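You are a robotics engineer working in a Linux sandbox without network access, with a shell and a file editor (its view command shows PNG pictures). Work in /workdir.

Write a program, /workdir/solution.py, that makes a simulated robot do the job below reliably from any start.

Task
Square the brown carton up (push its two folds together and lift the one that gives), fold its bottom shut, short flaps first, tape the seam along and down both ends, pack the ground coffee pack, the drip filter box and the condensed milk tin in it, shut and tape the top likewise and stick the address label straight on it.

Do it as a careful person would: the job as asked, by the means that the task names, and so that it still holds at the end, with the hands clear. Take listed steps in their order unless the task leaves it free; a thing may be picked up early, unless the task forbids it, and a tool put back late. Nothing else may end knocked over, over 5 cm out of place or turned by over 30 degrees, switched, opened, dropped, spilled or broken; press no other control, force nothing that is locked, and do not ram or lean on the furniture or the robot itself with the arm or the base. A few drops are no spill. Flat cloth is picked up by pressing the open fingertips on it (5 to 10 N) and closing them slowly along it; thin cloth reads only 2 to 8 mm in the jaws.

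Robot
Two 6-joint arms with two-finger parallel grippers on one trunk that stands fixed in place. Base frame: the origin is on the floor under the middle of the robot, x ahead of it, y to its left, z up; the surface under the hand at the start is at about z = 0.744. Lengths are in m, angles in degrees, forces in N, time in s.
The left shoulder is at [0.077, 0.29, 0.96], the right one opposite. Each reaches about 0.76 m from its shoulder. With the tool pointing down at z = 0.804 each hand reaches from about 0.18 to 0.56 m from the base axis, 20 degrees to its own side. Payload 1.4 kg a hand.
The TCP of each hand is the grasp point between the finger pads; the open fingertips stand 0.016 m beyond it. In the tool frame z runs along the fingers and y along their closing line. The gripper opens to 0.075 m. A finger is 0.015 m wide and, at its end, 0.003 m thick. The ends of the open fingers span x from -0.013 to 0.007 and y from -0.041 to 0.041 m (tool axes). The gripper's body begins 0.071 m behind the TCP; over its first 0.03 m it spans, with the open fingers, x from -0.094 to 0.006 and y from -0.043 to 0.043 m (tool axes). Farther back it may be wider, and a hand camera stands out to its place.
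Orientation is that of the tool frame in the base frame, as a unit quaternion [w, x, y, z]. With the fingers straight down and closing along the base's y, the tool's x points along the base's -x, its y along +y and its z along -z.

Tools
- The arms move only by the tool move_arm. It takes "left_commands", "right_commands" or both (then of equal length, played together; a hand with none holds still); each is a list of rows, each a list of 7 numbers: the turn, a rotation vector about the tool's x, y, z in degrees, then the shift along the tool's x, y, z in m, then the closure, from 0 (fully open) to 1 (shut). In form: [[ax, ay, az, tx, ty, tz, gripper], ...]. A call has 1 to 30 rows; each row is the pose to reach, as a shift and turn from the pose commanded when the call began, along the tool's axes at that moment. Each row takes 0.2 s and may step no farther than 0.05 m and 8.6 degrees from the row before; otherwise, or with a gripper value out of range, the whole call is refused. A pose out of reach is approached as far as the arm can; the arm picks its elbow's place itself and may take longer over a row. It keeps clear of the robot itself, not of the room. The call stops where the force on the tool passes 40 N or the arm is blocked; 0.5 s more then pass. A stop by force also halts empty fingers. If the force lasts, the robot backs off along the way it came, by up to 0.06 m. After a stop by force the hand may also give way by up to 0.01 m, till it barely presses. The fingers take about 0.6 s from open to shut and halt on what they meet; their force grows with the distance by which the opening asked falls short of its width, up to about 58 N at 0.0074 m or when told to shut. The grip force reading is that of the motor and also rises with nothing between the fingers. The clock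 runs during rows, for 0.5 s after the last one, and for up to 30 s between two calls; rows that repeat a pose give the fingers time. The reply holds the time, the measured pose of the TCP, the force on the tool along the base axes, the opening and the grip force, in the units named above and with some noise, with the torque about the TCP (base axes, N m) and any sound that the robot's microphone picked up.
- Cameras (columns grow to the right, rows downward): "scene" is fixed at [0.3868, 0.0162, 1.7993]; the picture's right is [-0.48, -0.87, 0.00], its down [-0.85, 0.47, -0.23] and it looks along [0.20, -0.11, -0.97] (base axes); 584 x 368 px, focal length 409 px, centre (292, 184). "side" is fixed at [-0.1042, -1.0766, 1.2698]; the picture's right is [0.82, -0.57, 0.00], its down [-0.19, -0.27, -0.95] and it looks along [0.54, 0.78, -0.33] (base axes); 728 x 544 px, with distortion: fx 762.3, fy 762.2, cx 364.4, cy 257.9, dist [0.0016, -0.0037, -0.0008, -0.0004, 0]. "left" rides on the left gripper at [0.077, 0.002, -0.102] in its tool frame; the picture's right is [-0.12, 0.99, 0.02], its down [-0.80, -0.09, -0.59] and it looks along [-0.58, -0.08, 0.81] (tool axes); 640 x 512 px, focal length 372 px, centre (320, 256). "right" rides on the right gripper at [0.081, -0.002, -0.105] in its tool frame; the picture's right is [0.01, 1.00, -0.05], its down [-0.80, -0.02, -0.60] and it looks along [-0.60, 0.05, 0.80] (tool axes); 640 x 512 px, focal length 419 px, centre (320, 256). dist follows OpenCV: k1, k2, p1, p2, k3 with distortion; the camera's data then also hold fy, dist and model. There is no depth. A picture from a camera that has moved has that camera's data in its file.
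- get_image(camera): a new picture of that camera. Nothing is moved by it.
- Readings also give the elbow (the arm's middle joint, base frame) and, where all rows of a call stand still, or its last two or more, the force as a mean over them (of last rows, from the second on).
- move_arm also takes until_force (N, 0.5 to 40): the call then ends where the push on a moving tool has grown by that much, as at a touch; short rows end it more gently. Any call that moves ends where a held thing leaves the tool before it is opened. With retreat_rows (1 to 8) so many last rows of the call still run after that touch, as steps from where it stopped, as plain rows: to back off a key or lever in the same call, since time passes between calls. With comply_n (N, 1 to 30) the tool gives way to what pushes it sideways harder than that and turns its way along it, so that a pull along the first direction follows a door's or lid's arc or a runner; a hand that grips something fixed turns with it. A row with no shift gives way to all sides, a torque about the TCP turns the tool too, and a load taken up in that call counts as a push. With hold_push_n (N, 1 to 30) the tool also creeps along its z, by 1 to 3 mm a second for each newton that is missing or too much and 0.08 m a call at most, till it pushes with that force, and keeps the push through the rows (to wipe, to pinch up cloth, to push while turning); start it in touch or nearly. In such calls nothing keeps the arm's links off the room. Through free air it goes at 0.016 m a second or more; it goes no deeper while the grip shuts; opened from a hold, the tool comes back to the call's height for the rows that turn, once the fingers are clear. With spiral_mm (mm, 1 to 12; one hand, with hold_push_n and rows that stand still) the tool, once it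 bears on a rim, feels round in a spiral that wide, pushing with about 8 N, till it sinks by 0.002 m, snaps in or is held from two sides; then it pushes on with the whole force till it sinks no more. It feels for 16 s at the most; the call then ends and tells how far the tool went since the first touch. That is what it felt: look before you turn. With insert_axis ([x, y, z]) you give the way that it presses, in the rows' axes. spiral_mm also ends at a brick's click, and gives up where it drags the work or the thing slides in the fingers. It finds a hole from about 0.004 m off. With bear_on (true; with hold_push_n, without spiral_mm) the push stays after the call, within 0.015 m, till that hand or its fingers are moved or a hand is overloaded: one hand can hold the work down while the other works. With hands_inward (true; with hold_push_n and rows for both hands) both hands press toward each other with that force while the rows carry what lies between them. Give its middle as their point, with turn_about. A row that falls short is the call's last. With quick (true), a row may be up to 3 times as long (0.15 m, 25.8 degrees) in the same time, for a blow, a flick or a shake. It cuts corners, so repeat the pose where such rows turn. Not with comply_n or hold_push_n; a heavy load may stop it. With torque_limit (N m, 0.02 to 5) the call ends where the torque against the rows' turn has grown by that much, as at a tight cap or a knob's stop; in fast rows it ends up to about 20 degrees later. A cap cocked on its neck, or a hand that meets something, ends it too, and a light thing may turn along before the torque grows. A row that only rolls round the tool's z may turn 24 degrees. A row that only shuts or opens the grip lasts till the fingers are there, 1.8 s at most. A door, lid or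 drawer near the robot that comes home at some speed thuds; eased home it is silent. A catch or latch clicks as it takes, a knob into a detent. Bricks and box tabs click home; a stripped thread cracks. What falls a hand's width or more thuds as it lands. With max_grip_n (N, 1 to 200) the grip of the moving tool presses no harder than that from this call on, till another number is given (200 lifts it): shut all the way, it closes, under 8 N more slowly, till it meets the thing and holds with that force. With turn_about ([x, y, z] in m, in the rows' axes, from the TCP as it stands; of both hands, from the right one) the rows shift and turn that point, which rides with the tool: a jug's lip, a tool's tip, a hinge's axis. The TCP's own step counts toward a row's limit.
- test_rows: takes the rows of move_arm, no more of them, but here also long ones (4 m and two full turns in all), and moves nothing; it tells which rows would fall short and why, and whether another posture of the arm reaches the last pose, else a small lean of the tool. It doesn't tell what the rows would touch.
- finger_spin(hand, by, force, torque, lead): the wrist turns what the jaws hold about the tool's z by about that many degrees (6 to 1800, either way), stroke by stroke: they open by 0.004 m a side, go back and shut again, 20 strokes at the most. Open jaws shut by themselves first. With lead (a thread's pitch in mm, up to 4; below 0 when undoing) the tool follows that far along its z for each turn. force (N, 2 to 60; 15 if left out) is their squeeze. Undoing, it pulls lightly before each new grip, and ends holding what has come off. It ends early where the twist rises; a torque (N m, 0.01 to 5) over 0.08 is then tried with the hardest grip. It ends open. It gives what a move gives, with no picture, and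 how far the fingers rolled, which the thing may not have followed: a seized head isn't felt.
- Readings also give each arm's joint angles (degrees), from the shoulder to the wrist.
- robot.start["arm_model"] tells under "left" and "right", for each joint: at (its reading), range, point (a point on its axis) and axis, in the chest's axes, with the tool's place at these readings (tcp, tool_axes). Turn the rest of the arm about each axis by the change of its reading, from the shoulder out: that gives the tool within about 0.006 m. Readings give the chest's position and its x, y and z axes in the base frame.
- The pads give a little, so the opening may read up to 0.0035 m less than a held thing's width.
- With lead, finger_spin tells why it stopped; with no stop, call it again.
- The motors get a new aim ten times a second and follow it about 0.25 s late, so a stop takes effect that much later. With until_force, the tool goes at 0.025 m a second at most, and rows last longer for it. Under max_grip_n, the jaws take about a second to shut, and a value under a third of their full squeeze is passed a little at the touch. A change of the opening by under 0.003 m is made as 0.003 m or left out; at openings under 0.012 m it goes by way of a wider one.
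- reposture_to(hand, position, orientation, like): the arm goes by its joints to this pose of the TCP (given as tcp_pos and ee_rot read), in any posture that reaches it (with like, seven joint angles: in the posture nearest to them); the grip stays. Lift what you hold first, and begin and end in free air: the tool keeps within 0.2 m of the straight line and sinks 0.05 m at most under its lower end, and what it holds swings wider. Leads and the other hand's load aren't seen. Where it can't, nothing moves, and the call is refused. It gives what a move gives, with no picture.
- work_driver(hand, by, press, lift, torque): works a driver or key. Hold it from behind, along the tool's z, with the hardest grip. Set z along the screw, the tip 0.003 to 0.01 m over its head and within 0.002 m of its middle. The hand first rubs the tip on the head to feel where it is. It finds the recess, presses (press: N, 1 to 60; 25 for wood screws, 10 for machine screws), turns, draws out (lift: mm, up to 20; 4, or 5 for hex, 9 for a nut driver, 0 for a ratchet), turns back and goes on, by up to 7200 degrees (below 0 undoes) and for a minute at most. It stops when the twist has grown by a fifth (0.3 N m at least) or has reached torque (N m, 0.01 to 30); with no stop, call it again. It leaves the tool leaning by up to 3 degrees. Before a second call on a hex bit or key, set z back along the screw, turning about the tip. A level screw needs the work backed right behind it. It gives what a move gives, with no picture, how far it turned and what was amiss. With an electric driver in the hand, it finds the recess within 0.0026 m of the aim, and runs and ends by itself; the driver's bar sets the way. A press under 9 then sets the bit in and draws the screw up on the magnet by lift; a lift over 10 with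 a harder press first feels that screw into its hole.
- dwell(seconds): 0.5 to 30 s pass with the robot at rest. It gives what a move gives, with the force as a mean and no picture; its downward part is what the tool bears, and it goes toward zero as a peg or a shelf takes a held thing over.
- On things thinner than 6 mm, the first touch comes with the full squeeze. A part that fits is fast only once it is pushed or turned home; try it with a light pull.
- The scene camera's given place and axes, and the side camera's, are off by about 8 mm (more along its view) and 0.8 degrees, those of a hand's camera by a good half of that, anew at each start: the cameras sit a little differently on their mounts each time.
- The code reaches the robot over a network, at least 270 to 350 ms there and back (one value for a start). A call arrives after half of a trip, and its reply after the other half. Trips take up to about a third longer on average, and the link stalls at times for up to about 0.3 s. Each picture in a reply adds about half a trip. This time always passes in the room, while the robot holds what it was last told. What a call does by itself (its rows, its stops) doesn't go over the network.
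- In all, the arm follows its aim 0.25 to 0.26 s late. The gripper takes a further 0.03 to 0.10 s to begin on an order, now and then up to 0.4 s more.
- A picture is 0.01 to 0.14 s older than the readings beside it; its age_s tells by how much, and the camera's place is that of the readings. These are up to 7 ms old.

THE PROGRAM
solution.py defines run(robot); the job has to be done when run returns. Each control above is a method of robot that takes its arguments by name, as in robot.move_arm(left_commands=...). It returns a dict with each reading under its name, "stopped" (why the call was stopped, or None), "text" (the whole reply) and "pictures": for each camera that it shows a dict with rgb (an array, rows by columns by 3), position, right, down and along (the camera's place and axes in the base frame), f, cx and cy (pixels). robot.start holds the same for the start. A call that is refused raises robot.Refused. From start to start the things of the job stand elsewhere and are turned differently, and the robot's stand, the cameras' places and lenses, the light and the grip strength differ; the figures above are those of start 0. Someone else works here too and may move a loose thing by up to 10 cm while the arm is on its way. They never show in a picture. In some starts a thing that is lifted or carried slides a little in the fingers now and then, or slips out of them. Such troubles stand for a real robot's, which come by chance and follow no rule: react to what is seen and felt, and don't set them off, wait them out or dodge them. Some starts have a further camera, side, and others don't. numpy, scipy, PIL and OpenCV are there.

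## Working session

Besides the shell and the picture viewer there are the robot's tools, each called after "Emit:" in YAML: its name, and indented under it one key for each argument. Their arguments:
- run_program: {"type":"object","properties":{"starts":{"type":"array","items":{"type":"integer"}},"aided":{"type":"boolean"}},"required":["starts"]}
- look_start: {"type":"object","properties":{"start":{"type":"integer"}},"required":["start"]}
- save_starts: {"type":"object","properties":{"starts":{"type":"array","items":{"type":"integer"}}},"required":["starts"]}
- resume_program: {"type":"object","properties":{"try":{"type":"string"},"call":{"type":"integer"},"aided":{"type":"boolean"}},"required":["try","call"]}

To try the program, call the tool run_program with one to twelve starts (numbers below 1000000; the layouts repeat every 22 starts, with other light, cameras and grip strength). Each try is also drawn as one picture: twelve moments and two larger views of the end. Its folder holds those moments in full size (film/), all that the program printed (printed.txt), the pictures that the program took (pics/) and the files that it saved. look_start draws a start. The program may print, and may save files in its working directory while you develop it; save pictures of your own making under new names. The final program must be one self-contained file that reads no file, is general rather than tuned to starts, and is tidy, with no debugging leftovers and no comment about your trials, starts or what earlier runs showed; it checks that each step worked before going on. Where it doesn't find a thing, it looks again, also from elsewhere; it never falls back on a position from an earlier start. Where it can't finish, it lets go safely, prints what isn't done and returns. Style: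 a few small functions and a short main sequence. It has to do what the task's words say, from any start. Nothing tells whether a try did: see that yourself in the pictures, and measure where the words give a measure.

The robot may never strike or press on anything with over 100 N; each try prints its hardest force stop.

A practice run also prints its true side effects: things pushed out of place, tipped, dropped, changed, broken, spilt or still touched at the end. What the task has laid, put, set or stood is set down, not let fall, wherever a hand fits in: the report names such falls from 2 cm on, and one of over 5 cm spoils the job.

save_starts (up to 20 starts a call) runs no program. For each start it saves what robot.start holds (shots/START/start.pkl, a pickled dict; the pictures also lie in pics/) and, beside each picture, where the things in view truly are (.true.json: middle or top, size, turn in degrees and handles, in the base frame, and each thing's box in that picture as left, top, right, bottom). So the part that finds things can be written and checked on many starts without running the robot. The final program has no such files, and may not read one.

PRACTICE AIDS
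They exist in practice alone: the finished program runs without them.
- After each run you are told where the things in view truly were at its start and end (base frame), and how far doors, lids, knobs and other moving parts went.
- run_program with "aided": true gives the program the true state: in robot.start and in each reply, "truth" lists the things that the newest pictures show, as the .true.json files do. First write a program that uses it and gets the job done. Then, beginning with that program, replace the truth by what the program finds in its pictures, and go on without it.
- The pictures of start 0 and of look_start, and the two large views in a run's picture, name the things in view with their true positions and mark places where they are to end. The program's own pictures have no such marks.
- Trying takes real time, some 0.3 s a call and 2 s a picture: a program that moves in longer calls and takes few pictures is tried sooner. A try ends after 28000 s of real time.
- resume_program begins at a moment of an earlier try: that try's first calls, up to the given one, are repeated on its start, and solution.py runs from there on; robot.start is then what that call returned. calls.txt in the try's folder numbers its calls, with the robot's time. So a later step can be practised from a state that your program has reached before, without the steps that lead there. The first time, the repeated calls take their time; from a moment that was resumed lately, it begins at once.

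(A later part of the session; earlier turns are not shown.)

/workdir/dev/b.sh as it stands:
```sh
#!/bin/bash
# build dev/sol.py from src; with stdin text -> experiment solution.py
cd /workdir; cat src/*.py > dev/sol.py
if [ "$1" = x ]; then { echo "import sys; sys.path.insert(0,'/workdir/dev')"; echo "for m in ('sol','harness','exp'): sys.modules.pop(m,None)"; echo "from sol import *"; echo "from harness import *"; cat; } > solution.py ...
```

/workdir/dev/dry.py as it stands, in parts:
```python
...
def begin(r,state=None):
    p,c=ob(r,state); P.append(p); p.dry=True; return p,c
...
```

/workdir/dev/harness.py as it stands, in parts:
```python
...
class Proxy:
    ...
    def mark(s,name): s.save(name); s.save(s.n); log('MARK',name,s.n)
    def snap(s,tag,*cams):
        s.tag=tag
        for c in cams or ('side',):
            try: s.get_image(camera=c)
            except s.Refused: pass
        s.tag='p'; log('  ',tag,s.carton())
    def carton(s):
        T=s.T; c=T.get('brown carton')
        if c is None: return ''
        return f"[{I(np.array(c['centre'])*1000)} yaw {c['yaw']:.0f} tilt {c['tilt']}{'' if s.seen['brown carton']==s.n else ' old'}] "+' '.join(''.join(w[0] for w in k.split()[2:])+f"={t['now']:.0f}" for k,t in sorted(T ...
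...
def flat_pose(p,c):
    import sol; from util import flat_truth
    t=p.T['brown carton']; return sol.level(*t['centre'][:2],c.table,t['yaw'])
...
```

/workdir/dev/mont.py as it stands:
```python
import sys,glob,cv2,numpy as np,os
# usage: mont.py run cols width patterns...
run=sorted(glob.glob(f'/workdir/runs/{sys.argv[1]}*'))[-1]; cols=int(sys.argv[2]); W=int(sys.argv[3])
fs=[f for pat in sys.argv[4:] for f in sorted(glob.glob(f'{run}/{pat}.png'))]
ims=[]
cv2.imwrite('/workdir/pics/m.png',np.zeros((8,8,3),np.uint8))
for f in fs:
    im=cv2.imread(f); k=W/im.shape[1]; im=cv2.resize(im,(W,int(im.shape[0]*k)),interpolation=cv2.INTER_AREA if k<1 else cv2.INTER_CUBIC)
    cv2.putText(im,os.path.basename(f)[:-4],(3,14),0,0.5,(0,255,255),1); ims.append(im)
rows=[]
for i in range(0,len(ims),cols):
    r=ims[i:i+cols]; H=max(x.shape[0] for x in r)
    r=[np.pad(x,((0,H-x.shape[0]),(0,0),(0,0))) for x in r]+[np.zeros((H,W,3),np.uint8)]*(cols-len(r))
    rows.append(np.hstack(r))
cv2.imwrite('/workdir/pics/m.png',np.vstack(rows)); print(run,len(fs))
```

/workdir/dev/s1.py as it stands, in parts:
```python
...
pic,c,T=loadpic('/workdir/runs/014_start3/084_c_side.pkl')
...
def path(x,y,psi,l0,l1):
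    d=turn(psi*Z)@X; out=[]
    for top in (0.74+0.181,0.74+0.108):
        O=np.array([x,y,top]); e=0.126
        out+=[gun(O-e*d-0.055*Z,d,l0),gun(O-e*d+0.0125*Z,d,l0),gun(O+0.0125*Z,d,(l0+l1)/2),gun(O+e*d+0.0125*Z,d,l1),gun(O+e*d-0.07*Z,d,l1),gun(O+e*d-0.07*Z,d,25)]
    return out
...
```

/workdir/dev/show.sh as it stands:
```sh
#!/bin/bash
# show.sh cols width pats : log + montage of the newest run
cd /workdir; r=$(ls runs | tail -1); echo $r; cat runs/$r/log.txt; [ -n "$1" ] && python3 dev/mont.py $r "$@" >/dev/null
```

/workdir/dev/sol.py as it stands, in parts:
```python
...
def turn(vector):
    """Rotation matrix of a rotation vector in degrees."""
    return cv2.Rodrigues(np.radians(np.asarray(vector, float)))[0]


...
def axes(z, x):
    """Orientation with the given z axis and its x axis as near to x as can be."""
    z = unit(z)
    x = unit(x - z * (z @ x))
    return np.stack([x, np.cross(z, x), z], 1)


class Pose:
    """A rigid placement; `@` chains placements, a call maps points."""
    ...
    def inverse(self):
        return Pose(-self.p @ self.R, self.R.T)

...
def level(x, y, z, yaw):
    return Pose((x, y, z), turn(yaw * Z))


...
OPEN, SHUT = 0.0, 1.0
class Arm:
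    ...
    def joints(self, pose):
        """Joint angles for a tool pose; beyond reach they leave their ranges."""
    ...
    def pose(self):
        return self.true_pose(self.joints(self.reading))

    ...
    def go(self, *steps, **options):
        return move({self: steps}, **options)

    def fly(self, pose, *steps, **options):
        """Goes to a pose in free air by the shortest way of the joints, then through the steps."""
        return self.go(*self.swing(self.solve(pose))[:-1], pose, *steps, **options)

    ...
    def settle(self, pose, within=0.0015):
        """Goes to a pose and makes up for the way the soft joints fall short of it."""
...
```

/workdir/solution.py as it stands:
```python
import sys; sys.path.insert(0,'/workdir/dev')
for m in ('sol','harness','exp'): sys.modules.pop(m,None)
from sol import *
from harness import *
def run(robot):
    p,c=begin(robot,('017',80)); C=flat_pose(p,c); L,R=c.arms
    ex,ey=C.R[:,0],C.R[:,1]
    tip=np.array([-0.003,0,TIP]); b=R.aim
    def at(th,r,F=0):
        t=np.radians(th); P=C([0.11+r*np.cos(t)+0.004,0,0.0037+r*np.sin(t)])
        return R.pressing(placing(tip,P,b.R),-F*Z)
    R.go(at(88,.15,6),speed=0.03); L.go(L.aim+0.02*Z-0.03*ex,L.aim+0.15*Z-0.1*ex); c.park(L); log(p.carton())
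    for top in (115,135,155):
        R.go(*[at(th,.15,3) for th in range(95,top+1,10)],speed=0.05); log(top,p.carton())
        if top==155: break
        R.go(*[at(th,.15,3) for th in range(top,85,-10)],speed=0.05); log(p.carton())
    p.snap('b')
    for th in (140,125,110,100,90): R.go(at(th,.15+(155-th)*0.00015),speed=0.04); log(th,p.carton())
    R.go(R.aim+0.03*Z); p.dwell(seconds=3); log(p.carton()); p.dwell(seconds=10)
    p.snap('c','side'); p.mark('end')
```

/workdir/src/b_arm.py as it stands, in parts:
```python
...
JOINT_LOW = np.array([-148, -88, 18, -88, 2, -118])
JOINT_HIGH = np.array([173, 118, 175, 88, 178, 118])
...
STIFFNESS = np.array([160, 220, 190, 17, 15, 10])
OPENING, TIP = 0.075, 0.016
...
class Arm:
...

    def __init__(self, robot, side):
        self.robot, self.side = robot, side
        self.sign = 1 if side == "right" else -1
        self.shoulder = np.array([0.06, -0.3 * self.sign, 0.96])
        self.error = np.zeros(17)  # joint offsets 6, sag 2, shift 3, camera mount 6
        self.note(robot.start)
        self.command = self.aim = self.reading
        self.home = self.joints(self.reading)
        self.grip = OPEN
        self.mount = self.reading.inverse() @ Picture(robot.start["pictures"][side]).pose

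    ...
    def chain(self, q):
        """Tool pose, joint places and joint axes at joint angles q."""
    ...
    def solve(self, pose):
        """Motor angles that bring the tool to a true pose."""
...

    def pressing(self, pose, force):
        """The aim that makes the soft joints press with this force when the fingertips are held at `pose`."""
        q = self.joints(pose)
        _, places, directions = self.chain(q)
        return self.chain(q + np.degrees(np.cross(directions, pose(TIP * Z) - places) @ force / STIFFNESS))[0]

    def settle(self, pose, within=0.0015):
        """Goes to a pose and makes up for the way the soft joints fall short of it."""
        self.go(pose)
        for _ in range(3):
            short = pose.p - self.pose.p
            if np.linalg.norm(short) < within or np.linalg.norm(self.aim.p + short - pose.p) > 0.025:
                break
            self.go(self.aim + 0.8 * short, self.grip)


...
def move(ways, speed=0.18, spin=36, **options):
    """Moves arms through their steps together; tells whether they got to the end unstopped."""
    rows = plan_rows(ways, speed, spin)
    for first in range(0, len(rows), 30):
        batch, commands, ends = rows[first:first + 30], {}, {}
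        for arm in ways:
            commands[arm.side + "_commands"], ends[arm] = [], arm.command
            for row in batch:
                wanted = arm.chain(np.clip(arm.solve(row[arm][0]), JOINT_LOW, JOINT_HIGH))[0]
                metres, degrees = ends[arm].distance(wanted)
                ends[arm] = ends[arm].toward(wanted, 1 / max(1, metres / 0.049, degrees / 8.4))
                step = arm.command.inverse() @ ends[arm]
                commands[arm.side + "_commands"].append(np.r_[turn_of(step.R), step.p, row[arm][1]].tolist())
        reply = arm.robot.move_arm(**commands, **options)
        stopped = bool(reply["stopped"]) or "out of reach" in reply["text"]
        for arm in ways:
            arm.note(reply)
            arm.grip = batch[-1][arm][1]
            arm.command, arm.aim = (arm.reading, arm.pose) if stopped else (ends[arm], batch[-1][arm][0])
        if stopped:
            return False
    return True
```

```bash
cd /workdir; cat > dev/exp.py <<'E'
from sol import *
def grip(beta,u=-0.2,w=0): b=np.radians(beta); return Pose([u,0.032,w],axes([np.sin(b),0,-np.cos(b)],-X))
def gun(P,d,l): l=np.radians(l); u=-np.cos(l)*Z-np.sin(l)*d; v=-d*np.cos(l)+Z*np.sin(l); return Pose(P,np.stack([u,v,np.cross(u,v)],1))
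E
dev/b.sh x <<'E'
from exp import *
def run(robot):
    p,c=begin(robot,('014','clear')); C=flat_pose(p,c); L,R=c.arms
    G0=level(0.5,-0.448,c.table+0.029,-31)@Pose([0.141,-0.05,0]); H=grip(25,-0.2,-0.004); P=G0@H
    R.go(R.aim+0.05*Z); R.fly(P+0.1*Z); R.go(P+0.03*Z); R.go(P,speed=0.05); R.settle(P); R.go(SHUT,SHUT)
    H=G0.inverse()@R.pose
    R.go(P+0.15*Z,speed=0.1); p.snap('a','right')
    d=turn(100*Z)@X; S=C([0.2,0.03,0.0127+0.0125])
    V=Pose([0.42,0.12,0.9],axes([0.35,-1,-0.55],-X)); L.fly(V)
    R.fly(gun(S+0.06*Z,d,30)@H,gun(S+0.04*Z,d,30)@H); p.snap('b','left','right','side'); log(p.T.get('red tape gun'))
    for z in (0.025,0.01,-0.005):
        R.go(gun(S+z*Z,d,30)@H,speed=0.03); log(I(((R.pose@H.inverse()).p-S)*1000))
    p.snap('c','left','side'); p.mark('down')
    for s in (0.03,0.08):
        R.go(gun(S+z*Z+s*d,d,30)@H,speed=0.03); log(I(((R.pose@H.inverse()).p-S)*1000),p.carton())
    p.snap('d','left','right','side')
    R.go(R.aim+0.06*Z,speed=0.03); p.snap('e','left','right','side'); p.mark('end')
E
python3 dev/dry.py
```

```text
LIMIT call 73 right rows [16 24] of 25 joint [5]
LIMIT call 77 right rows [0 2] of 3 joint [5]
LIMIT call 78 right rows [0 2] of 3 joint [5]
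LIMIT call 79 right rows [0 2] of 3 joint [5]
LIMIT call 82 right rows [0 4] of 5 joint [5]
LIMIT call 83 right rows [0 8] of 9 joint [5]
LIMIT call 87 right rows [0 9] of 10 joint [5]
dry ok 90
```

Emit:
resume_program:
  try: "014_start3"
  call: 63
  aided: true

```text
start 3: the program ran to its end; ended at 160 s after 28 calls; force stops 0; side effects: parcel phin broken; parcel gun is still touched; picture: runs/019_start3/film.png
truly, at the start (base frame, m): brown carton middle [0.365, -0.091, 0.751], turned -83.0 degrees; ground coffee pack middle [0.311, 0.262, 0.77], turned -73.0 degrees; brown carton inside top [0.32, -0.096, 0.827], turned -83.0 degrees; drip filter box middle [0.309, 0.133, 0.784], turned -24.0 degrees; condensed milk tin middle [0.382, 0.287, 0.777], turned -39.0 degrees; address label middle [0.615, 0.224, 0.824], turned -56.0 degrees; brown carton left bottom flap middle [0.276, -0.066, 0.757], turned to 0.0 degrees (shut 90.0, open 0.0); brown carton front bottom flap middle [0.276, -0.102, 0.751], turned to 0.0 degrees (shut 90.0, open 0.0); brown carton left wall middle [0.36, -0.056, 0.757], turned to 2.0 degrees (shut 90.0, open 0.0); brown carton left top flap middle [0.445, -0.046, 0.757], turned to 0.0 degrees (shut 90.0, open 0.0); brown carton back bottom flap middle [0.295, -0.251, 0.76], turned to 0.0 degrees (shut 90.0, open 0.0); brown carton front top flap middle [0.453, -0.08, 0.751], turned to 0.0 degrees (shut 90.0, open 0.0); brown carton back wall middle [0.383, -0.24, 0.76], turned to 178.0 degrees (shut 90.0, open 0.0); brown carton right bottom flap middle [0.303, -0.285, 0.753], turned to -0.0 degrees (shut 90.0, open 0.0); brown carton right wall middle [0.387, -0.275, 0.753], turned to 2.0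 degrees (shut 90.0, open 0.0); brown carton back top flap middle [0.471, -0.229, 0.76], turned to 0.0 degrees (shut 90.0, open 0.0)
truly, at the end (base frame, m): brown carton middle [0.361, -0.033, 0.751], turned -87.0 degrees; ground coffee pack middle [0.311, 0.262, 0.77], turned -73.0 degrees; brown carton inside top [0.317, -0.035, 0.827], turned -87.0 degrees; drip filter box middle [0.487, 0.308, 0.784], turned 1.0 degrees; condensed milk tin middle [0.382, 0.287, 0.777], turned -39.0 degrees; address label middle [0.615, 0.224, 0.824], turned -56.0 degrees; red tape gun middle [0.389, -0.108, 0.971], turned -61.0 degrees; brown carton left top flap middle [0.444, 0.006, 0.757], turned to 0.0 degrees (shut 90.0, open 0.0); brown carton left wall middle [0.36, 0.002, 0.757], turned to 2.0 degrees (shut 90.0, open 0.0); brown carton front top flap middle [0.45, -0.028, 0.751], turned to 0.0 degrees (shut 90.0, open 0.0); brown carton left bottom flap middle [0.275, -0.002, 0.757], turned to 0.0 degrees (shut 90.0, open 0.0); brown carton front bottom flap middle [0.273, -0.037, 0.751], turned to 0.1 degrees (shut 90.0, open 0.0); brown carton back wall middle [0.369, -0.183, 0.76], turned to 178.0 degrees (shut 90.0, open 0.0); brown carton back bottom flap middle [0.28, -0.187, 0.76], turned to 0.0 degrees (shut 90.0, open 0.0); brown carton back top flap middle [0.458, -0.178, 0.76], turned to 0.0 degrees (shut 90.0, open 0.0); brown carton right wall middle [0.371, -0.218, 0.753], turned to 2.0 degrees (shut 90.0, open 0.0)
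truly, parts that move: brown carton left bottom flap turns from 90 (shut) to 0 (open) degrees: 0 at the start, 0 to 0 on the way, 0 at the end; brown carton front bottom flap turns from 90 (shut) to 0 (open) degrees: 0 at the start, 0 to 0.1 on the way, 0.1 at the end; brown carton left wall turns from 90 (shut) to 0 (open) degrees: 2 at the start, 2 to 2 on the way, 2 at the end; brown carton left top flap turns from 90 (shut) to 0 (open) degrees: 0 at the start, 0 to 0 on the way, 0 at the end; brown carton back bottom flap turns from 90 (shut) to 0 (open) degrees: 0 at the start, 0 to 0 on the way, 0 at the end; brown carton front top flap turns from 90 (shut) to 0 (open) degrees: 0 at the start, 0 to 0 on the way, 0 at the end; brown carton back wall turns from 90 (shut) to 0 (open) degrees: 178 at the start, 178 to 178 on the way, 178 at the end; brown carton right bottom flap turns from 90 (shut) to 0 (open) degrees: -0 at the start, -0 to -0 on the way, -0 at the end
```

```bash
cd /workdir; dev/show.sh 4 480 '*_?_*'
```

```text
019_start3
#64 r 374,-90,907 d=4,1,-3/1 F=1,1,-2 g=75
#65 r 440,-430,871 d=0,3,1/1 F=3,-1,0 g=75
#66 r 434,-428,802 d=-6,5,2/2 F=0,0,1 g=75
#67 r 439,-430,771 d=-1,3,1/1 F=1,0,2 g=75
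#68 r 441,-431,771 d=1,2,1/1 F=0,-1,3 g=75
#69 r 439,-433,770 d=-1,2,0/0 F=0,1,2 g=75
#70 r 439,-435,770 d=-1,0,0/1 F=-3,2,2 g=22
#71 r 434,-431,914 d=-6,2,-6/2 F=0,-1,-6 g=22
   a [361,-33,751 yaw -87 tilt 0] rw=2
#73 l 419,122,898 d=0,2,-1/1 F=0,1,2 g=75
#74 r 374,-138,949 d=-10,-1,-24/6 F=-1,0,-3 g=22
   b [361,-33,751 yaw -87 tilt 0] lw=2
{'name': 'red tape gun', 'centre': [0.397, -0.191, 0.953], 'size': [0.307, 0.125, 0.058], 'yaw': -68.0, 'tilt': 73, 'foot_top_z': [0.833, 1.072], 'handles': [[0.358, -0.107, 0.971]]}
#78 r 376,-138,939 d=-8,-1,-19/5 F=-1,1,-1 g=22
14,-83,78
#79 r 376,-137,924 d=-8,-1,-19/5 F=-1,1,-1 g=22
13,-83,63
#80 r 376,-137,908 d=-7,0,-20/5 F=0,1,0 g=22
14,-83,47
   c [361,-33,751 yaw -87 tilt 0] lw=2
MARK down 82
#83 r 372,-104,914 d=-6,3,-12/3 F=-2,-2,-3 g=22
20,-52,61 [361,-33,751 yaw -87 tilt 0] lw=2
#84 r 361,-53,909 d=-6,4,-11/3 F=-1,-4,-4 g=22
18,-6,77 [361,-33,751 yaw -87 tilt 0] lw=2
   d [361,-33,751 yaw -87 tilt 0] lw=2
#88 r 362,-54,967 d=-5,3,-14/3 F=1,0,-7 g=22
   e [361,-33,751 yaw -87 tilt 0] lw=2
MARK end 91
```

View /workdir/pics/m.png

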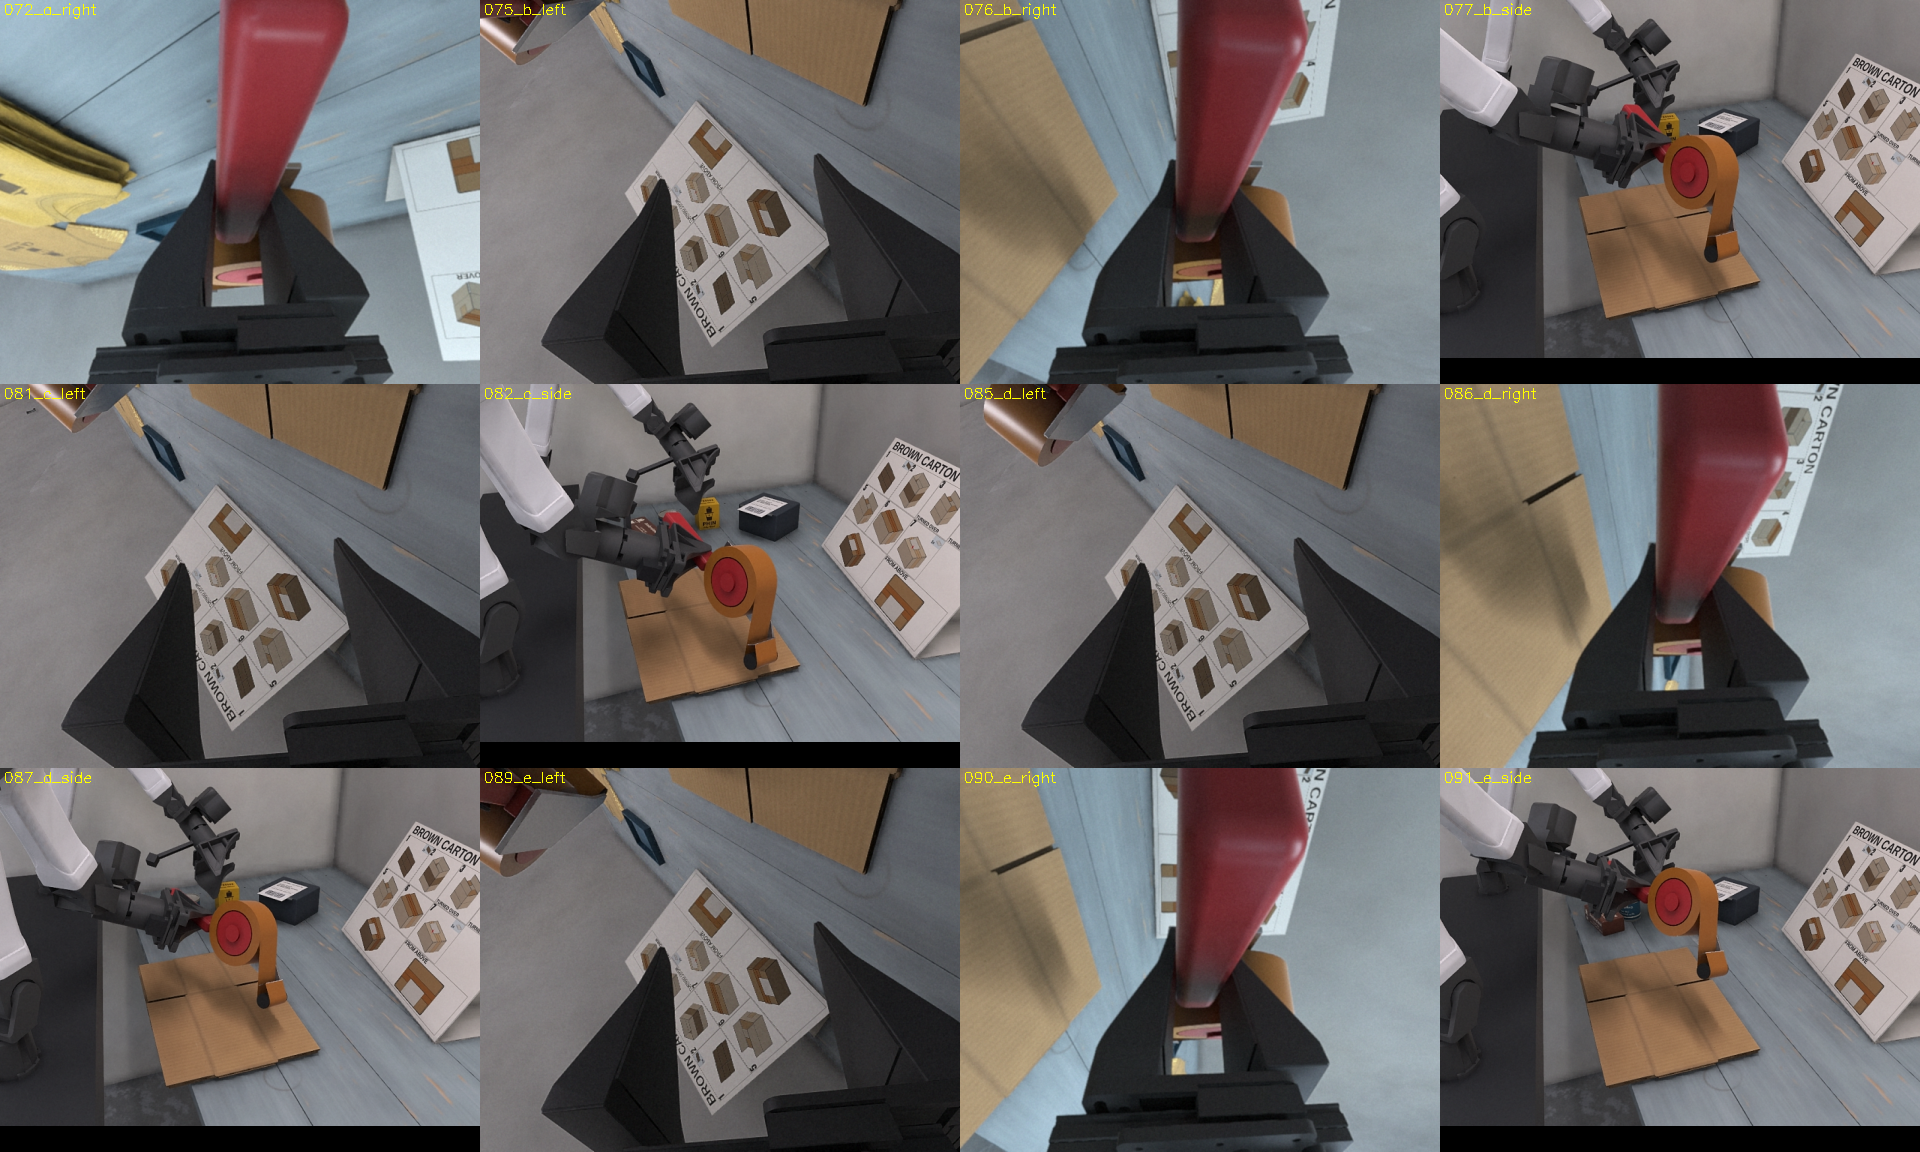

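```bash
cd /workdir; python3 - <<'E'
import cv2,numpy as np
a=cv2.imread('runs/019_start3/082_c_side.png')[200:460,290:500]; b=cv2.imread('runs/019_start3/089_e_left.png')[0:160,0:200]
g=lambda x:np.uint8(255*(x/255)**.7)
cv2.imwrite('pics/m.png',np.hstack([g(cv2.resize(a,(485,600),interpolation=cv2.INTER_CUBIC)),g(cv2.resize(b,(750,600),interpolation=cv2.INTER_CUBIC))]))
import sys; sys.path.insert(0,'dev')
from s1 import *
for psi in (100,120,140):
  for l in (0,30,55): print(psi,l,I(c.right.joints(gun(np.array([0.4,-0.23,0.77]),turn(psi*Z)@X,l)@grip(25))))
E
```

```text
100 0 3,-19,168,-33,84,177
100 30 39,-7,164,-39,128,166
100 55 55,20,155,-54,153,151
120 0 -11,-10,159,-28,53,160
120 30 22,-19,174,-44,95,149
120 55 51,23,176,-90,130,135
140 0 -17,2,143,-4,33,135
140 30 -1,-19,172,-36,55,131
140 55 26,65,189,-149,87,122
```

View /workdir/pics/m.png

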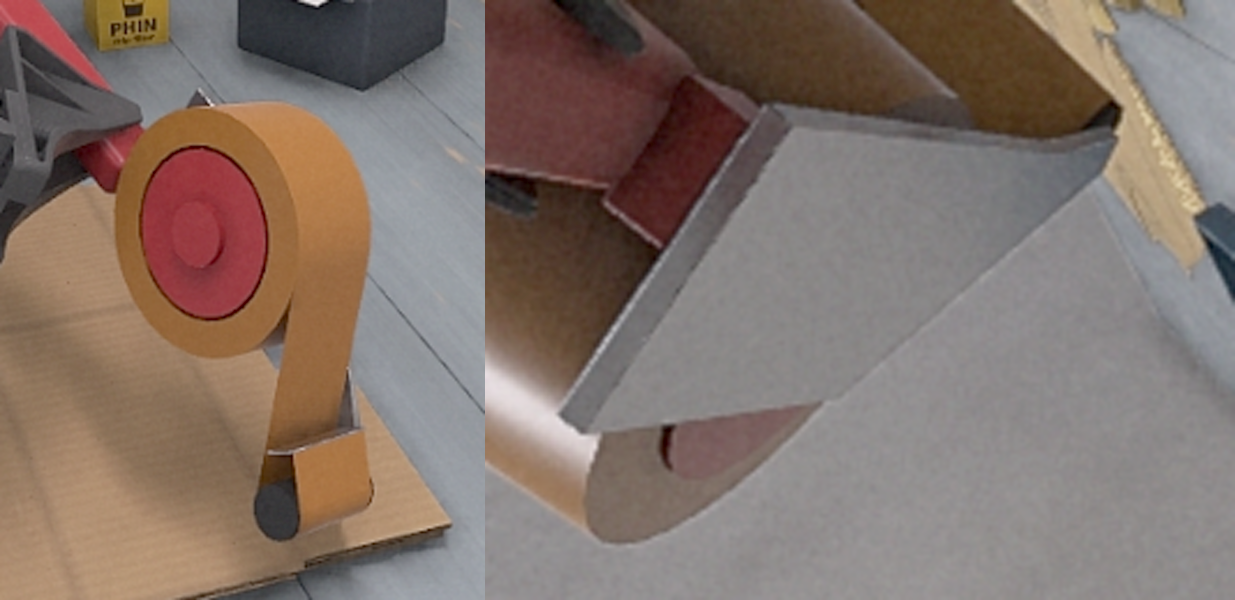

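```bash
cd /workdir
sed -i 's/def grip(beta,u=-0.2,w=0): b=np.radians(beta); return Pose(\[u,0.032,w\],axes(\[np.sin(b),0,-np.cos(b)\],-X))/def grip(beta,u=-0.2,w=0,f=1): b=np.radians(beta); return Pose([u,0.032,w],axes([np.sin(b),0,-np.cos(b)],-f*X))/' dev/exp.py
dev/b.sh x <<'E'
from exp import *
def run(robot):
    p,c=begin(robot,('019',70)); C=flat_pose(p,c); L,R=c.arms
    G0=level(0.5,-0.448,c.table+0.029,-31)@Pose([0.141,-0.05,0]); H=G0.inverse()@R.pose
    G1=level(0.46,-0.45,c.table+0.029,-90)@Pose([0.141,-0.05,0])
    R.go(R.aim+0.05*Z,G1@H+0.05*Z,speed=0.1); R.go(G1@H,speed=0.04); R.go(OPEN,OPEN,R.aim+0.1*Z)
    H=grip(20,-0.2,-0.004,-1); P=G1@H
    R.fly(P+0.1*Z,P+0.03*Z); R.go(P,speed=0.05); R.go(SHUT,SHUT); H=G1.inverse()@R.pose; H.p[1]=0.032; c.H=H
    R.go(P+0.15*Z,speed=0.1); p.snap('a','right')
    d=turn(110*Z)@X; S=C([0.2,0.08,0.0127+0.0125])
    R.fly(gun(S+0.15*Z,d,30)@H,gun(S+0.05*Z,d,30)@H); p.snap('b','right','side'); log(p.T.get('red tape gun'))
    for z in (0.025,0.01,-0.005):
        R.go(gun(S+z*Z,d,30)@H,speed=0.03); log(I(((R.pose@H.inverse()).p-S)*1000))
    p.snap('c','side'); p.mark('down')
    for s in (0.03,0.08):
        R.go(gun(S+z*Z+s*d,d,30)@H,speed=0.03); log(I(((R.pose@H.inverse()).p-S)*1000),p.carton())
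    p.snap('d','side')
    R.go(R.aim+0.06*Z,speed=0.03); p.snap('e','side'); p.mark('end')
E
python3 dev/dry.py
```

```text
dry ok 90
```

Emit:
resume_program:
  try: "019_start3"
  call: 70
  aided: true

```text
start 3: the program ran to its end; ended at 171 s after 20 calls; force stops 0; side effects: parcel phin broken; parcel gun is still touched; picture: runs/020_start3/film.png
truly, at the start (base frame, m): brown carton middle [0.365, -0.091, 0.751], turned -83.0 degrees; ground coffee pack middle [0.311, 0.262, 0.77], turned -73.0 degrees; brown carton inside top [0.32, -0.096, 0.827], turned -83.0 degrees; drip filter box middle [0.309, 0.133, 0.784], turned -24.0 degrees; condensed milk tin middle [0.382, 0.287, 0.777], turned -39.0 degrees; address label middle [0.615, 0.224, 0.824], turned -56.0 degrees; brown carton left bottom flap middle [0.276, -0.066, 0.757], turned to 0.0 degrees (shut 90.0, open 0.0); brown carton front bottom flap middle [0.276, -0.102, 0.751], turned to 0.0 degrees (shut 90.0, open 0.0); brown carton left wall middle [0.36, -0.056, 0.757], turned to 2.0 degrees (shut 90.0, open 0.0); brown carton left top flap middle [0.445, -0.046, 0.757], turned to 0.0 degrees (shut 90.0, open 0.0); brown carton back bottom flap middle [0.295, -0.251, 0.76], turned to 0.0 degrees (shut 90.0, open 0.0); brown carton front top flap middle [0.453, -0.08, 0.751], turned to 0.0 degrees (shut 90.0, open 0.0); brown carton back wall middle [0.383, -0.24, 0.76], turned to 178.0 degrees (shut 90.0, open 0.0); brown carton right bottom flap middle [0.303, -0.285, 0.753], turned to -0.0 degrees (shut 90.0, open 0.0); brown carton right wall middle [0.387, -0.275, 0.753], turned to 2.0 degrees (shut 90.0, open 0.0); brown carton back top flap middle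 [0.471, -0.229, 0.76], turned to 0.0 degrees (shut 90.0, open 0.0)
truly, at the end (base frame, m): brown carton middle [0.361, -0.033, 0.751], turned -87.0 degrees; ground coffee pack middle [0.311, 0.262, 0.77], turned -73.0 degrees; brown carton inside top [0.317, -0.035, 0.827], turned -87.0 degrees; drip filter box middle [0.487, 0.308, 0.784], turned 1.0 degrees; condensed milk tin middle [0.382, 0.287, 0.777], turned -39.0 degrees; address label middle [0.615, 0.224, 0.824], turned -56.0 degrees; red tape gun middle [0.405, -0.126, 0.964], turned -72.0 degrees; brown carton left wall middle [0.36, 0.002, 0.757], turned to 2.0 degrees (shut 90.0, open 0.0); brown carton back wall middle [0.369, -0.183, 0.76], turned to 178.0 degrees (shut 90.0, open 0.0); brown carton front top flap middle [0.45, -0.028, 0.751], turned to 0.0 degrees (shut 90.0, open 0.0); brown carton left top flap middle [0.444, 0.006, 0.757], turned to 0.0 degrees (shut 90.0, open 0.0); brown carton back top flap middle [0.458, -0.178, 0.76], turned to 0.4 degrees (shut 90.0, open 0.0); brown carton front bottom flap middle [0.273, -0.037, 0.751], turned to 0.1 degrees (shut 90.0, open 0.0); brown carton right wall middle [0.371, -0.218, 0.753], turned to 2.0 degrees (shut 90.0, open 0.0); brown carton left bottom flap middle [0.275, -0.002, 0.757], turned to 0.0 degrees (shut 90.0, open 0.0); brown carton back bottom flap middle [0.28, -0.187, 0.76], turned to 0.0 degrees (shut 90.0, open 0.0)
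truly, parts that move: brown carton left bottom flap turns from 90 (shut) to 0 (open) degrees: 0 at the start, 0 to 0 on the way, 0 at the end; brown carton front bottom flap turns from 90 (shut) to 0 (open) degrees: 0 at the start, 0 to 0.1 on the way, 0.1 at the end; brown carton left wall turns from 90 (shut) to 0 (open) degrees: 2 at the start, 2 to 2 on the way, 2 at the end; brown carton left top flap turns from 90 (shut) to 0 (open) degrees: 0 at the start, 0 to 0 on the way, 0 at the end; brown carton back bottom flap turns from 90 (shut) to 0 (open) degrees: 0 at the start, 0 to 0 on the way, 0 at the end; brown carton front top flap turns from 90 (shut) to 0 (open) degrees: 0 at the start, 0 to 0 on the way, 0 at the end; brown carton back wall turns from 90 (shut) to 0 (open) degrees: 178 at the start, 178 to 178 on the way, 178 at the end; brown carton right bottom flap turns from 90 (shut) to 0 (open) degrees: -0 at the start, -0 to -0 on the way, -0 at the end
```

```bash
cd /workdir; dev/show.sh 3 560 '*_?_*'
```

```text
020_start3
#71 r 438,-382,816 d=-2,8,-3/3 F=-5,0,-5 g=22
#72 r 436,-390,772 d=-4,1,2/1 F=-1,2,2 g=22
#73 r 445,-392,867 d=6,-1,-3/1 F=0,1,-1 g=75
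#74 r 435,-392,802 d=-7,-1,2/1 F=0,0,1 g=75
#75 r 440,-392,772 d=-2,-1,2/1 F=0,0,2 g=75
#76 r 439,-392,771 d=-3,-1,1/1 F=0,0,3 g=22
#77 r 443,-385,910 d=0,6,-10/3 F=0,0,-6 g=22
   a [361,-33,751 yaw -87 tilt 0] rw=2
#79 r 420,-162,987 d=-10,-2,-22/6 F=1,0,-3 g=22
   b [361,-33,751 yaw -87 tilt 0] lw=2
{'name': 'red tape gun', 'centre': [0.432, -0.196, 0.956], 'size': [0.307, 0.125, 0.058], 'yaw': -75.0, 'tilt': 86, 'foot_top_z': [0.79, 1.122], 'handles': [[0.413, -0.138, 1.03]]}
#82 r 422,-159,967 d=-8,0,-17/4 F=0,0,-1 g=22
-22,-2,8
#83 r 423,-160,956 d=-7,0,-13/3 F=0,0,0 g=22
-18,-1,-3
#84 r 429,-160,953 d=-1,0,0/0 F=-2,-1,3 g=22
-1,-1,-5
   c [361,-33,754 yaw -87 tilt 2] lw=2
MARK down 85
#86 r 419,-131,954 d=-1,0,0/1 F=-2,-3,-1 g=22
-10,27,-4 [361,-33,754 yaw -87 tilt 2] lw=2
#87 r 403,-86,955 d=1,-1,1/1 F=-2,-4,0 g=22
-25,71,-2 [361,-33,754 yaw -87 tilt 2] lw=2
   d [361,-33,754 yaw -87 tilt 2] lw=2
#89 r 399,-86,1003 d=-4,-1,-11/2 F=0,0,-8 g=22
   e [361,-33,751 yaw -87 tilt 0] lw=2
MARK end 90
```

View /workdir/pics/m.png

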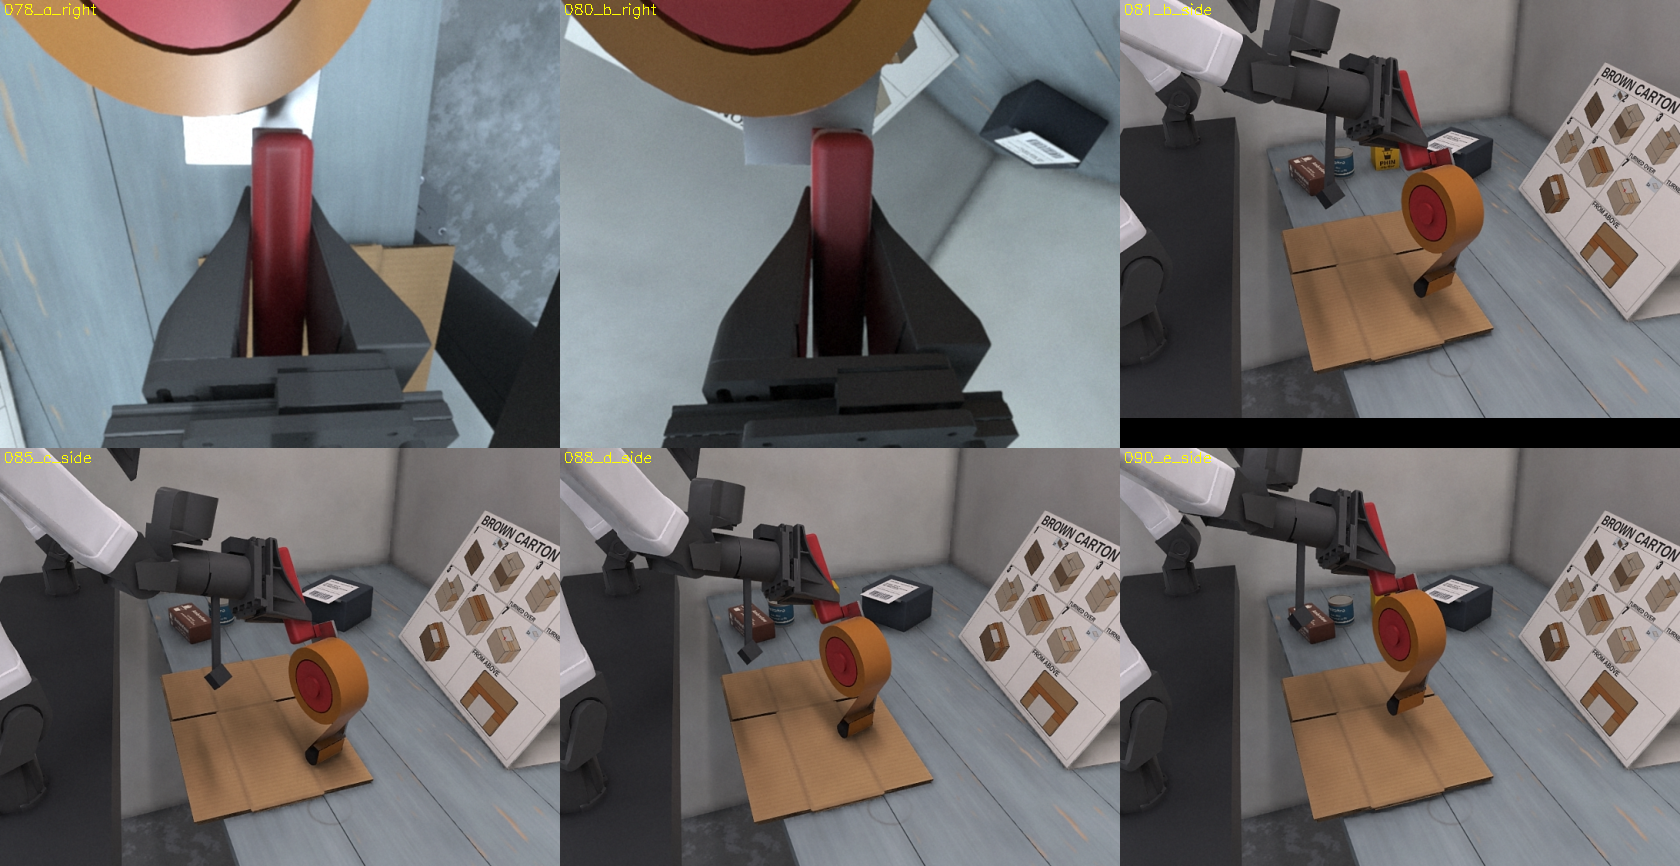

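```bash
cd /workdir; python3 - <<'E'
s=open('src/b_arm.py').read()
a=s.index("    def pressing("); b=s.index("    def settle(")
s=s[:a]+'''    def bend(self, q, force, point):
        """Degrees that the soft joints have to be led by to press with a force at a point of the tool."""
        pose, places, directions = self.chain(q)
        return np.degrees(np.cross(directions, pose(point) - places) @ force / STIFFNESS)

    def pressing(self, pose, force, point=TIP * Z):
        """The aim that presses with this force when the tool is held at `pose`."""
        q = self.joints(pose)
        return self.chain(q + self.bend(q, force, point))[0]

    def order(self, pose):
        """The pose to command for a true one, the load allowed for."""
        q = np.clip(self.solve(pose), JOINT_LOW, JOINT_HIGH)
        weight, point = self.load
        return self.chain(np.clip(q + self.bend(q, weight * Z, point), JOINT_LOW, JOINT_HIGH))[0]

'''+s[b:]
s=s.replace("wanted = arm.chain(np.clip(arm.solve(row[arm][0]), JOINT_LOW, JOINT_HIGH))[0]","wanted = arm.order(row[arm][0])")
s=s.replace('''    def __init__(self, robot, side):''','''    load = (0.0, np.zeros(3))  # weight of what is held, and its place in the tool's frame

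    def __init__(self, robot, side):''')
open('src/b_arm.py','w').write(s)
s=open('dev/mont.py').read()
s=s.replace("im=cv2.imread(f);","im=cv2.imread(f); c=os.environ.get('CROP')\n    if c and 'side' in f: x0,y0,x1,y1=map(int,c.split(',')); im=im[y0:y1,x0:x1]\n   ")
open('dev/mont.py','w').write(s)
E
dev/b.sh x <<'E'
from exp import *
def run(robot):
    p,c=begin(robot,('020','end')); C=flat_pose(p,c); L,R=c.arms; H=c.H
    R.load=(4.0,H.inverse()([-0.105,0.045,0])); ro=H.inverse().p
    d=turn(110*Z)@X; S=C([0.105,0.025,0.0127+0.0125])
    for l,F in ((30,7),(30,13),(0,8),(-30,8)):
        R.go(gun(S+0.04*Z,d,l)@H,gun(S+0.02*Z,d,l)@H); g=R.pose@H.inverse(); log(l,F,I((g.p-S)*1000),g.R[:,2])
        R.go(gun(S,d,l)@H,R.pressing(gun(S,d,l)@H,-F*Z,ro),speed=0.03); g=R.pose@H.inverse(); log(I((g.p-S)*1000),g.R[:,2],p.T['red tape gun']['tilt'])
        R.go(R.aim+0.05*d,speed=0.03); log(I(((R.pose@H.inverse()).p-S)*1000)); p.snap('a')
        R.go(R.aim+0.06*Z,speed=0.05); p.snap('a')
    p.mark('end')
E
python3 dev/dry.py
```

```text
dry ok 114
```

Emit:
resume_program:
  try: "020_start3"
  call: 90
  aided: true

```text
start 3: the program ran to its end; ended at 212 s after 24 calls; force stops 0; side effects: parcel phin broken; parcel gun is still touched; picture: runs/021_start3/film.png
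truly, at the start (base frame, m): brown carton middle [0.365, -0.091, 0.751], turned -83.0 degrees; ground coffee pack middle [0.311, 0.262, 0.77], turned -73.0 degrees; brown carton inside top [0.32, -0.096, 0.827], turned -83.0 degrees; drip filter box middle [0.309, 0.133, 0.784], turned -24.0 degrees; condensed milk tin middle [0.382, 0.287, 0.777], turned -39.0 degrees; address label middle [0.615, 0.224, 0.824], turned -56.0 degrees; brown carton left bottom flap middle [0.276, -0.066, 0.757], turned to 0.0 degrees (shut 90.0, open 0.0); brown carton front bottom flap middle [0.276, -0.102, 0.751], turned to 0.0 degrees (shut 90.0, open 0.0); brown carton left wall middle [0.36, -0.056, 0.757], turned to 2.0 degrees (shut 90.0, open 0.0); brown carton left top flap middle [0.445, -0.046, 0.757], turned to 0.0 degrees (shut 90.0, open 0.0); brown carton back bottom flap middle [0.295, -0.251, 0.76], turned to 0.0 degrees (shut 90.0, open 0.0); brown carton front top flap middle [0.453, -0.08, 0.751], turned to 0.0 degrees (shut 90.0, open 0.0); brown carton back wall middle [0.383, -0.24, 0.76], turned to 178.0 degrees (shut 90.0, open 0.0); brown carton right bottom flap middle [0.303, -0.285, 0.753], turned to -0.0 degrees (shut 90.0, open 0.0); brown carton right wall middle [0.387, -0.275, 0.753], turned to 2.0 degrees (shut 90.0, open 0.0); brown carton back top flap middle [0.471, -0.229, 0.76], turned to 0.0 degrees (shut 90.0, open 0.0)
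truly, at the end (base frame, m): brown carton middle [0.361, -0.033, 0.751], turned -87.0 degrees; ground coffee pack middle [0.311, 0.262, 0.77], turned -73.0 degrees; brown carton inside top [0.317, -0.035, 0.827], turned -87.0 degrees; drip filter box middle [0.487, 0.308, 0.784], turned 1.0 degrees; condensed milk tin middle [0.382, 0.287, 0.777], turned -39.0 degrees; address label middle [0.615, 0.224, 0.824], turned -56.0 degrees; red tape gun middle [0.407, -0.206, 0.914], turned 117.0 degrees; brown carton back wall middle [0.369, -0.183, 0.76], turned to 178.0 degrees (shut 90.0, open 0.0); brown carton back top flap middle [0.458, -0.178, 0.76], turned to 0.4 degrees (shut 90.0, open 0.0); brown carton right top flap middle [0.456, -0.213, 0.753], turned to -0.0 degrees (shut 90.0, open 0.0); brown carton right wall middle [0.371, -0.218, 0.753], turned to 2.0 degrees (shut 90.0, open 0.0); brown carton back bottom flap middle [0.28, -0.187, 0.76], turned to 0.0 degrees (shut 90.0, open 0.0); brown carton right bottom flap middle [0.286, -0.222, 0.753], turned to -0.0 degrees (shut 90.0, open 0.0); brown carton front top flap middle [0.45, -0.028, 0.751], turned to 0.0 degrees (shut 90.0, open 0.0); brown carton left top flap middle [0.444, 0.007, 0.757], turned to 0.0 degrees (shut 90.0, open 0.0); brown carton left wall middle [0.36, 0.002, 0.757], turned to 2.0 degrees (shut 90.0, open 0.0)
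truly, parts that move: brown carton left bottom flap turns from 90 (shut) to 0 (open) degrees: 0 at the start, 0 to 0 on the way, 0 at the end; brown carton front bottom flap turns from 90 (shut) to 0 (open) degrees: 0 at the start, 0 to 0.1 on the way, 0.1 at the end; brown carton left wall turns from 90 (shut) to 0 (open) degrees: 2 at the start, 2 to 2 on the way, 2 at the end; brown carton left top flap turns from 90 (shut) to 0 (open) degrees: 0 at the start, 0 to 0 on the way, 0 at the end; brown carton back bottom flap turns from 90 (shut) to 0 (open) degrees: 0 at the start, 0 to 0 on the way, 0 at the end; brown carton front top flap turns from 90 (shut) to 0 (open) degrees: 0 at the start, 0 to 0 on the way, 0 at the end; brown carton back wall turns from 90 (shut) to 0 (open) degrees: 178 at the start, 178 to 178 on the way, 178 at the end; brown carton right bottom flap turns from 90 (shut) to 0 (open) degrees: -0 at the start, -0 to -0 on the way, -0 at the end
```

```bash
cd /workdir; CROP=130,150,480,450 dev/show.sh 4 400 '*_?_*'
```

```text
021_start3
#91 r 365,-68,976 d=-8,0,-13/4 F=0,0,-2 g=22
30 7 -8,-5,19 [-0.933 -0.36   0.03 ]
#92 r 370,-69,957 d=3,-1,6/2 F=-1,2,4 g=22
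-1,-2,-2 [-0.939 -0.344  0.006] 90
#93 r 352,-24,957 d=3,-3,6/2 F=0,-3,2 g=22
-18,41,-1
   a [361,-33,751 yaw -87 tilt 0] lw=2
#95 r 345,-20,1003 d=-4,1,-8/1 F=2,0,-6 g=22
   a [361,-33,751 yaw -87 tilt 0] lw=2
#97 r 368,-71,978 d=-6,-3,-11/3 F=-1,-1,-2 g=22
30 13 -6,-6,20 [-0.942 -0.334  0.022]
#98 r 369,-69,955 d=8,-1,19/5 F=-2,0,11 g=22
-2,-2,-3 [-0.941 -0.34   0.005] 90
#99 r 351,-29,953 d=9,-8,18/6 F=1,-4,6 g=22
-20,28,-2
   a [361,-33,751 yaw -87 tilt 0] lw=2
#101 r 339,-21,988 d=-3,1,-7/1 F=1,1,-6 g=22
   a [361,-33,751 yaw -87 tilt 0] lw=2
#103 r 404,-168,987 d=-8,-4,-19/5 F=-1,0,-2 g=22
0 8 -6,-6,17 [-0.942 -0.335  0.029]
#104 r 404,-166,966 d=6,6,14/4 F=-1,-2,5 g=22
-4,-2,-4 [-0.939 -0.344  0.012] 90
#105 r 387,-119,966 d=7,5,15/4 F=-1,-2,2 g=22
-20,45,-4
   a [361,-33,751 yaw -87 tilt 0] lw=2
#107 r 372,-127,1000 d=-6,-3,-11/2 F=0,-1,-8 g=22
   a [361,-33,751 yaw -87 tilt 0] lw=2
#109 r 438,-259,942 d=-4,-5,-16/5 F=1,0,-2 g=22
-30 8 -4,-4,16 [-0.944 -0.327  0.037]
#110 r 436,-255,921 d=-3,7,3/5 F=0,-3,4 g=22
-5,-2,-6 [-0.94  -0.342  0.021] 89
#111 r 426,-212,928 d=3,3,8/2 F=1,-4,4 g=22
-6,35,-6
   a [361,-33,751 yaw -87 tilt 0] lw=2
#113 r 418,-215,970 d=-4,0,-11/2 F=0,0,-7 g=22
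   a [361,-33,751 yaw -87 tilt 0] lw=2
MARK end 114
```

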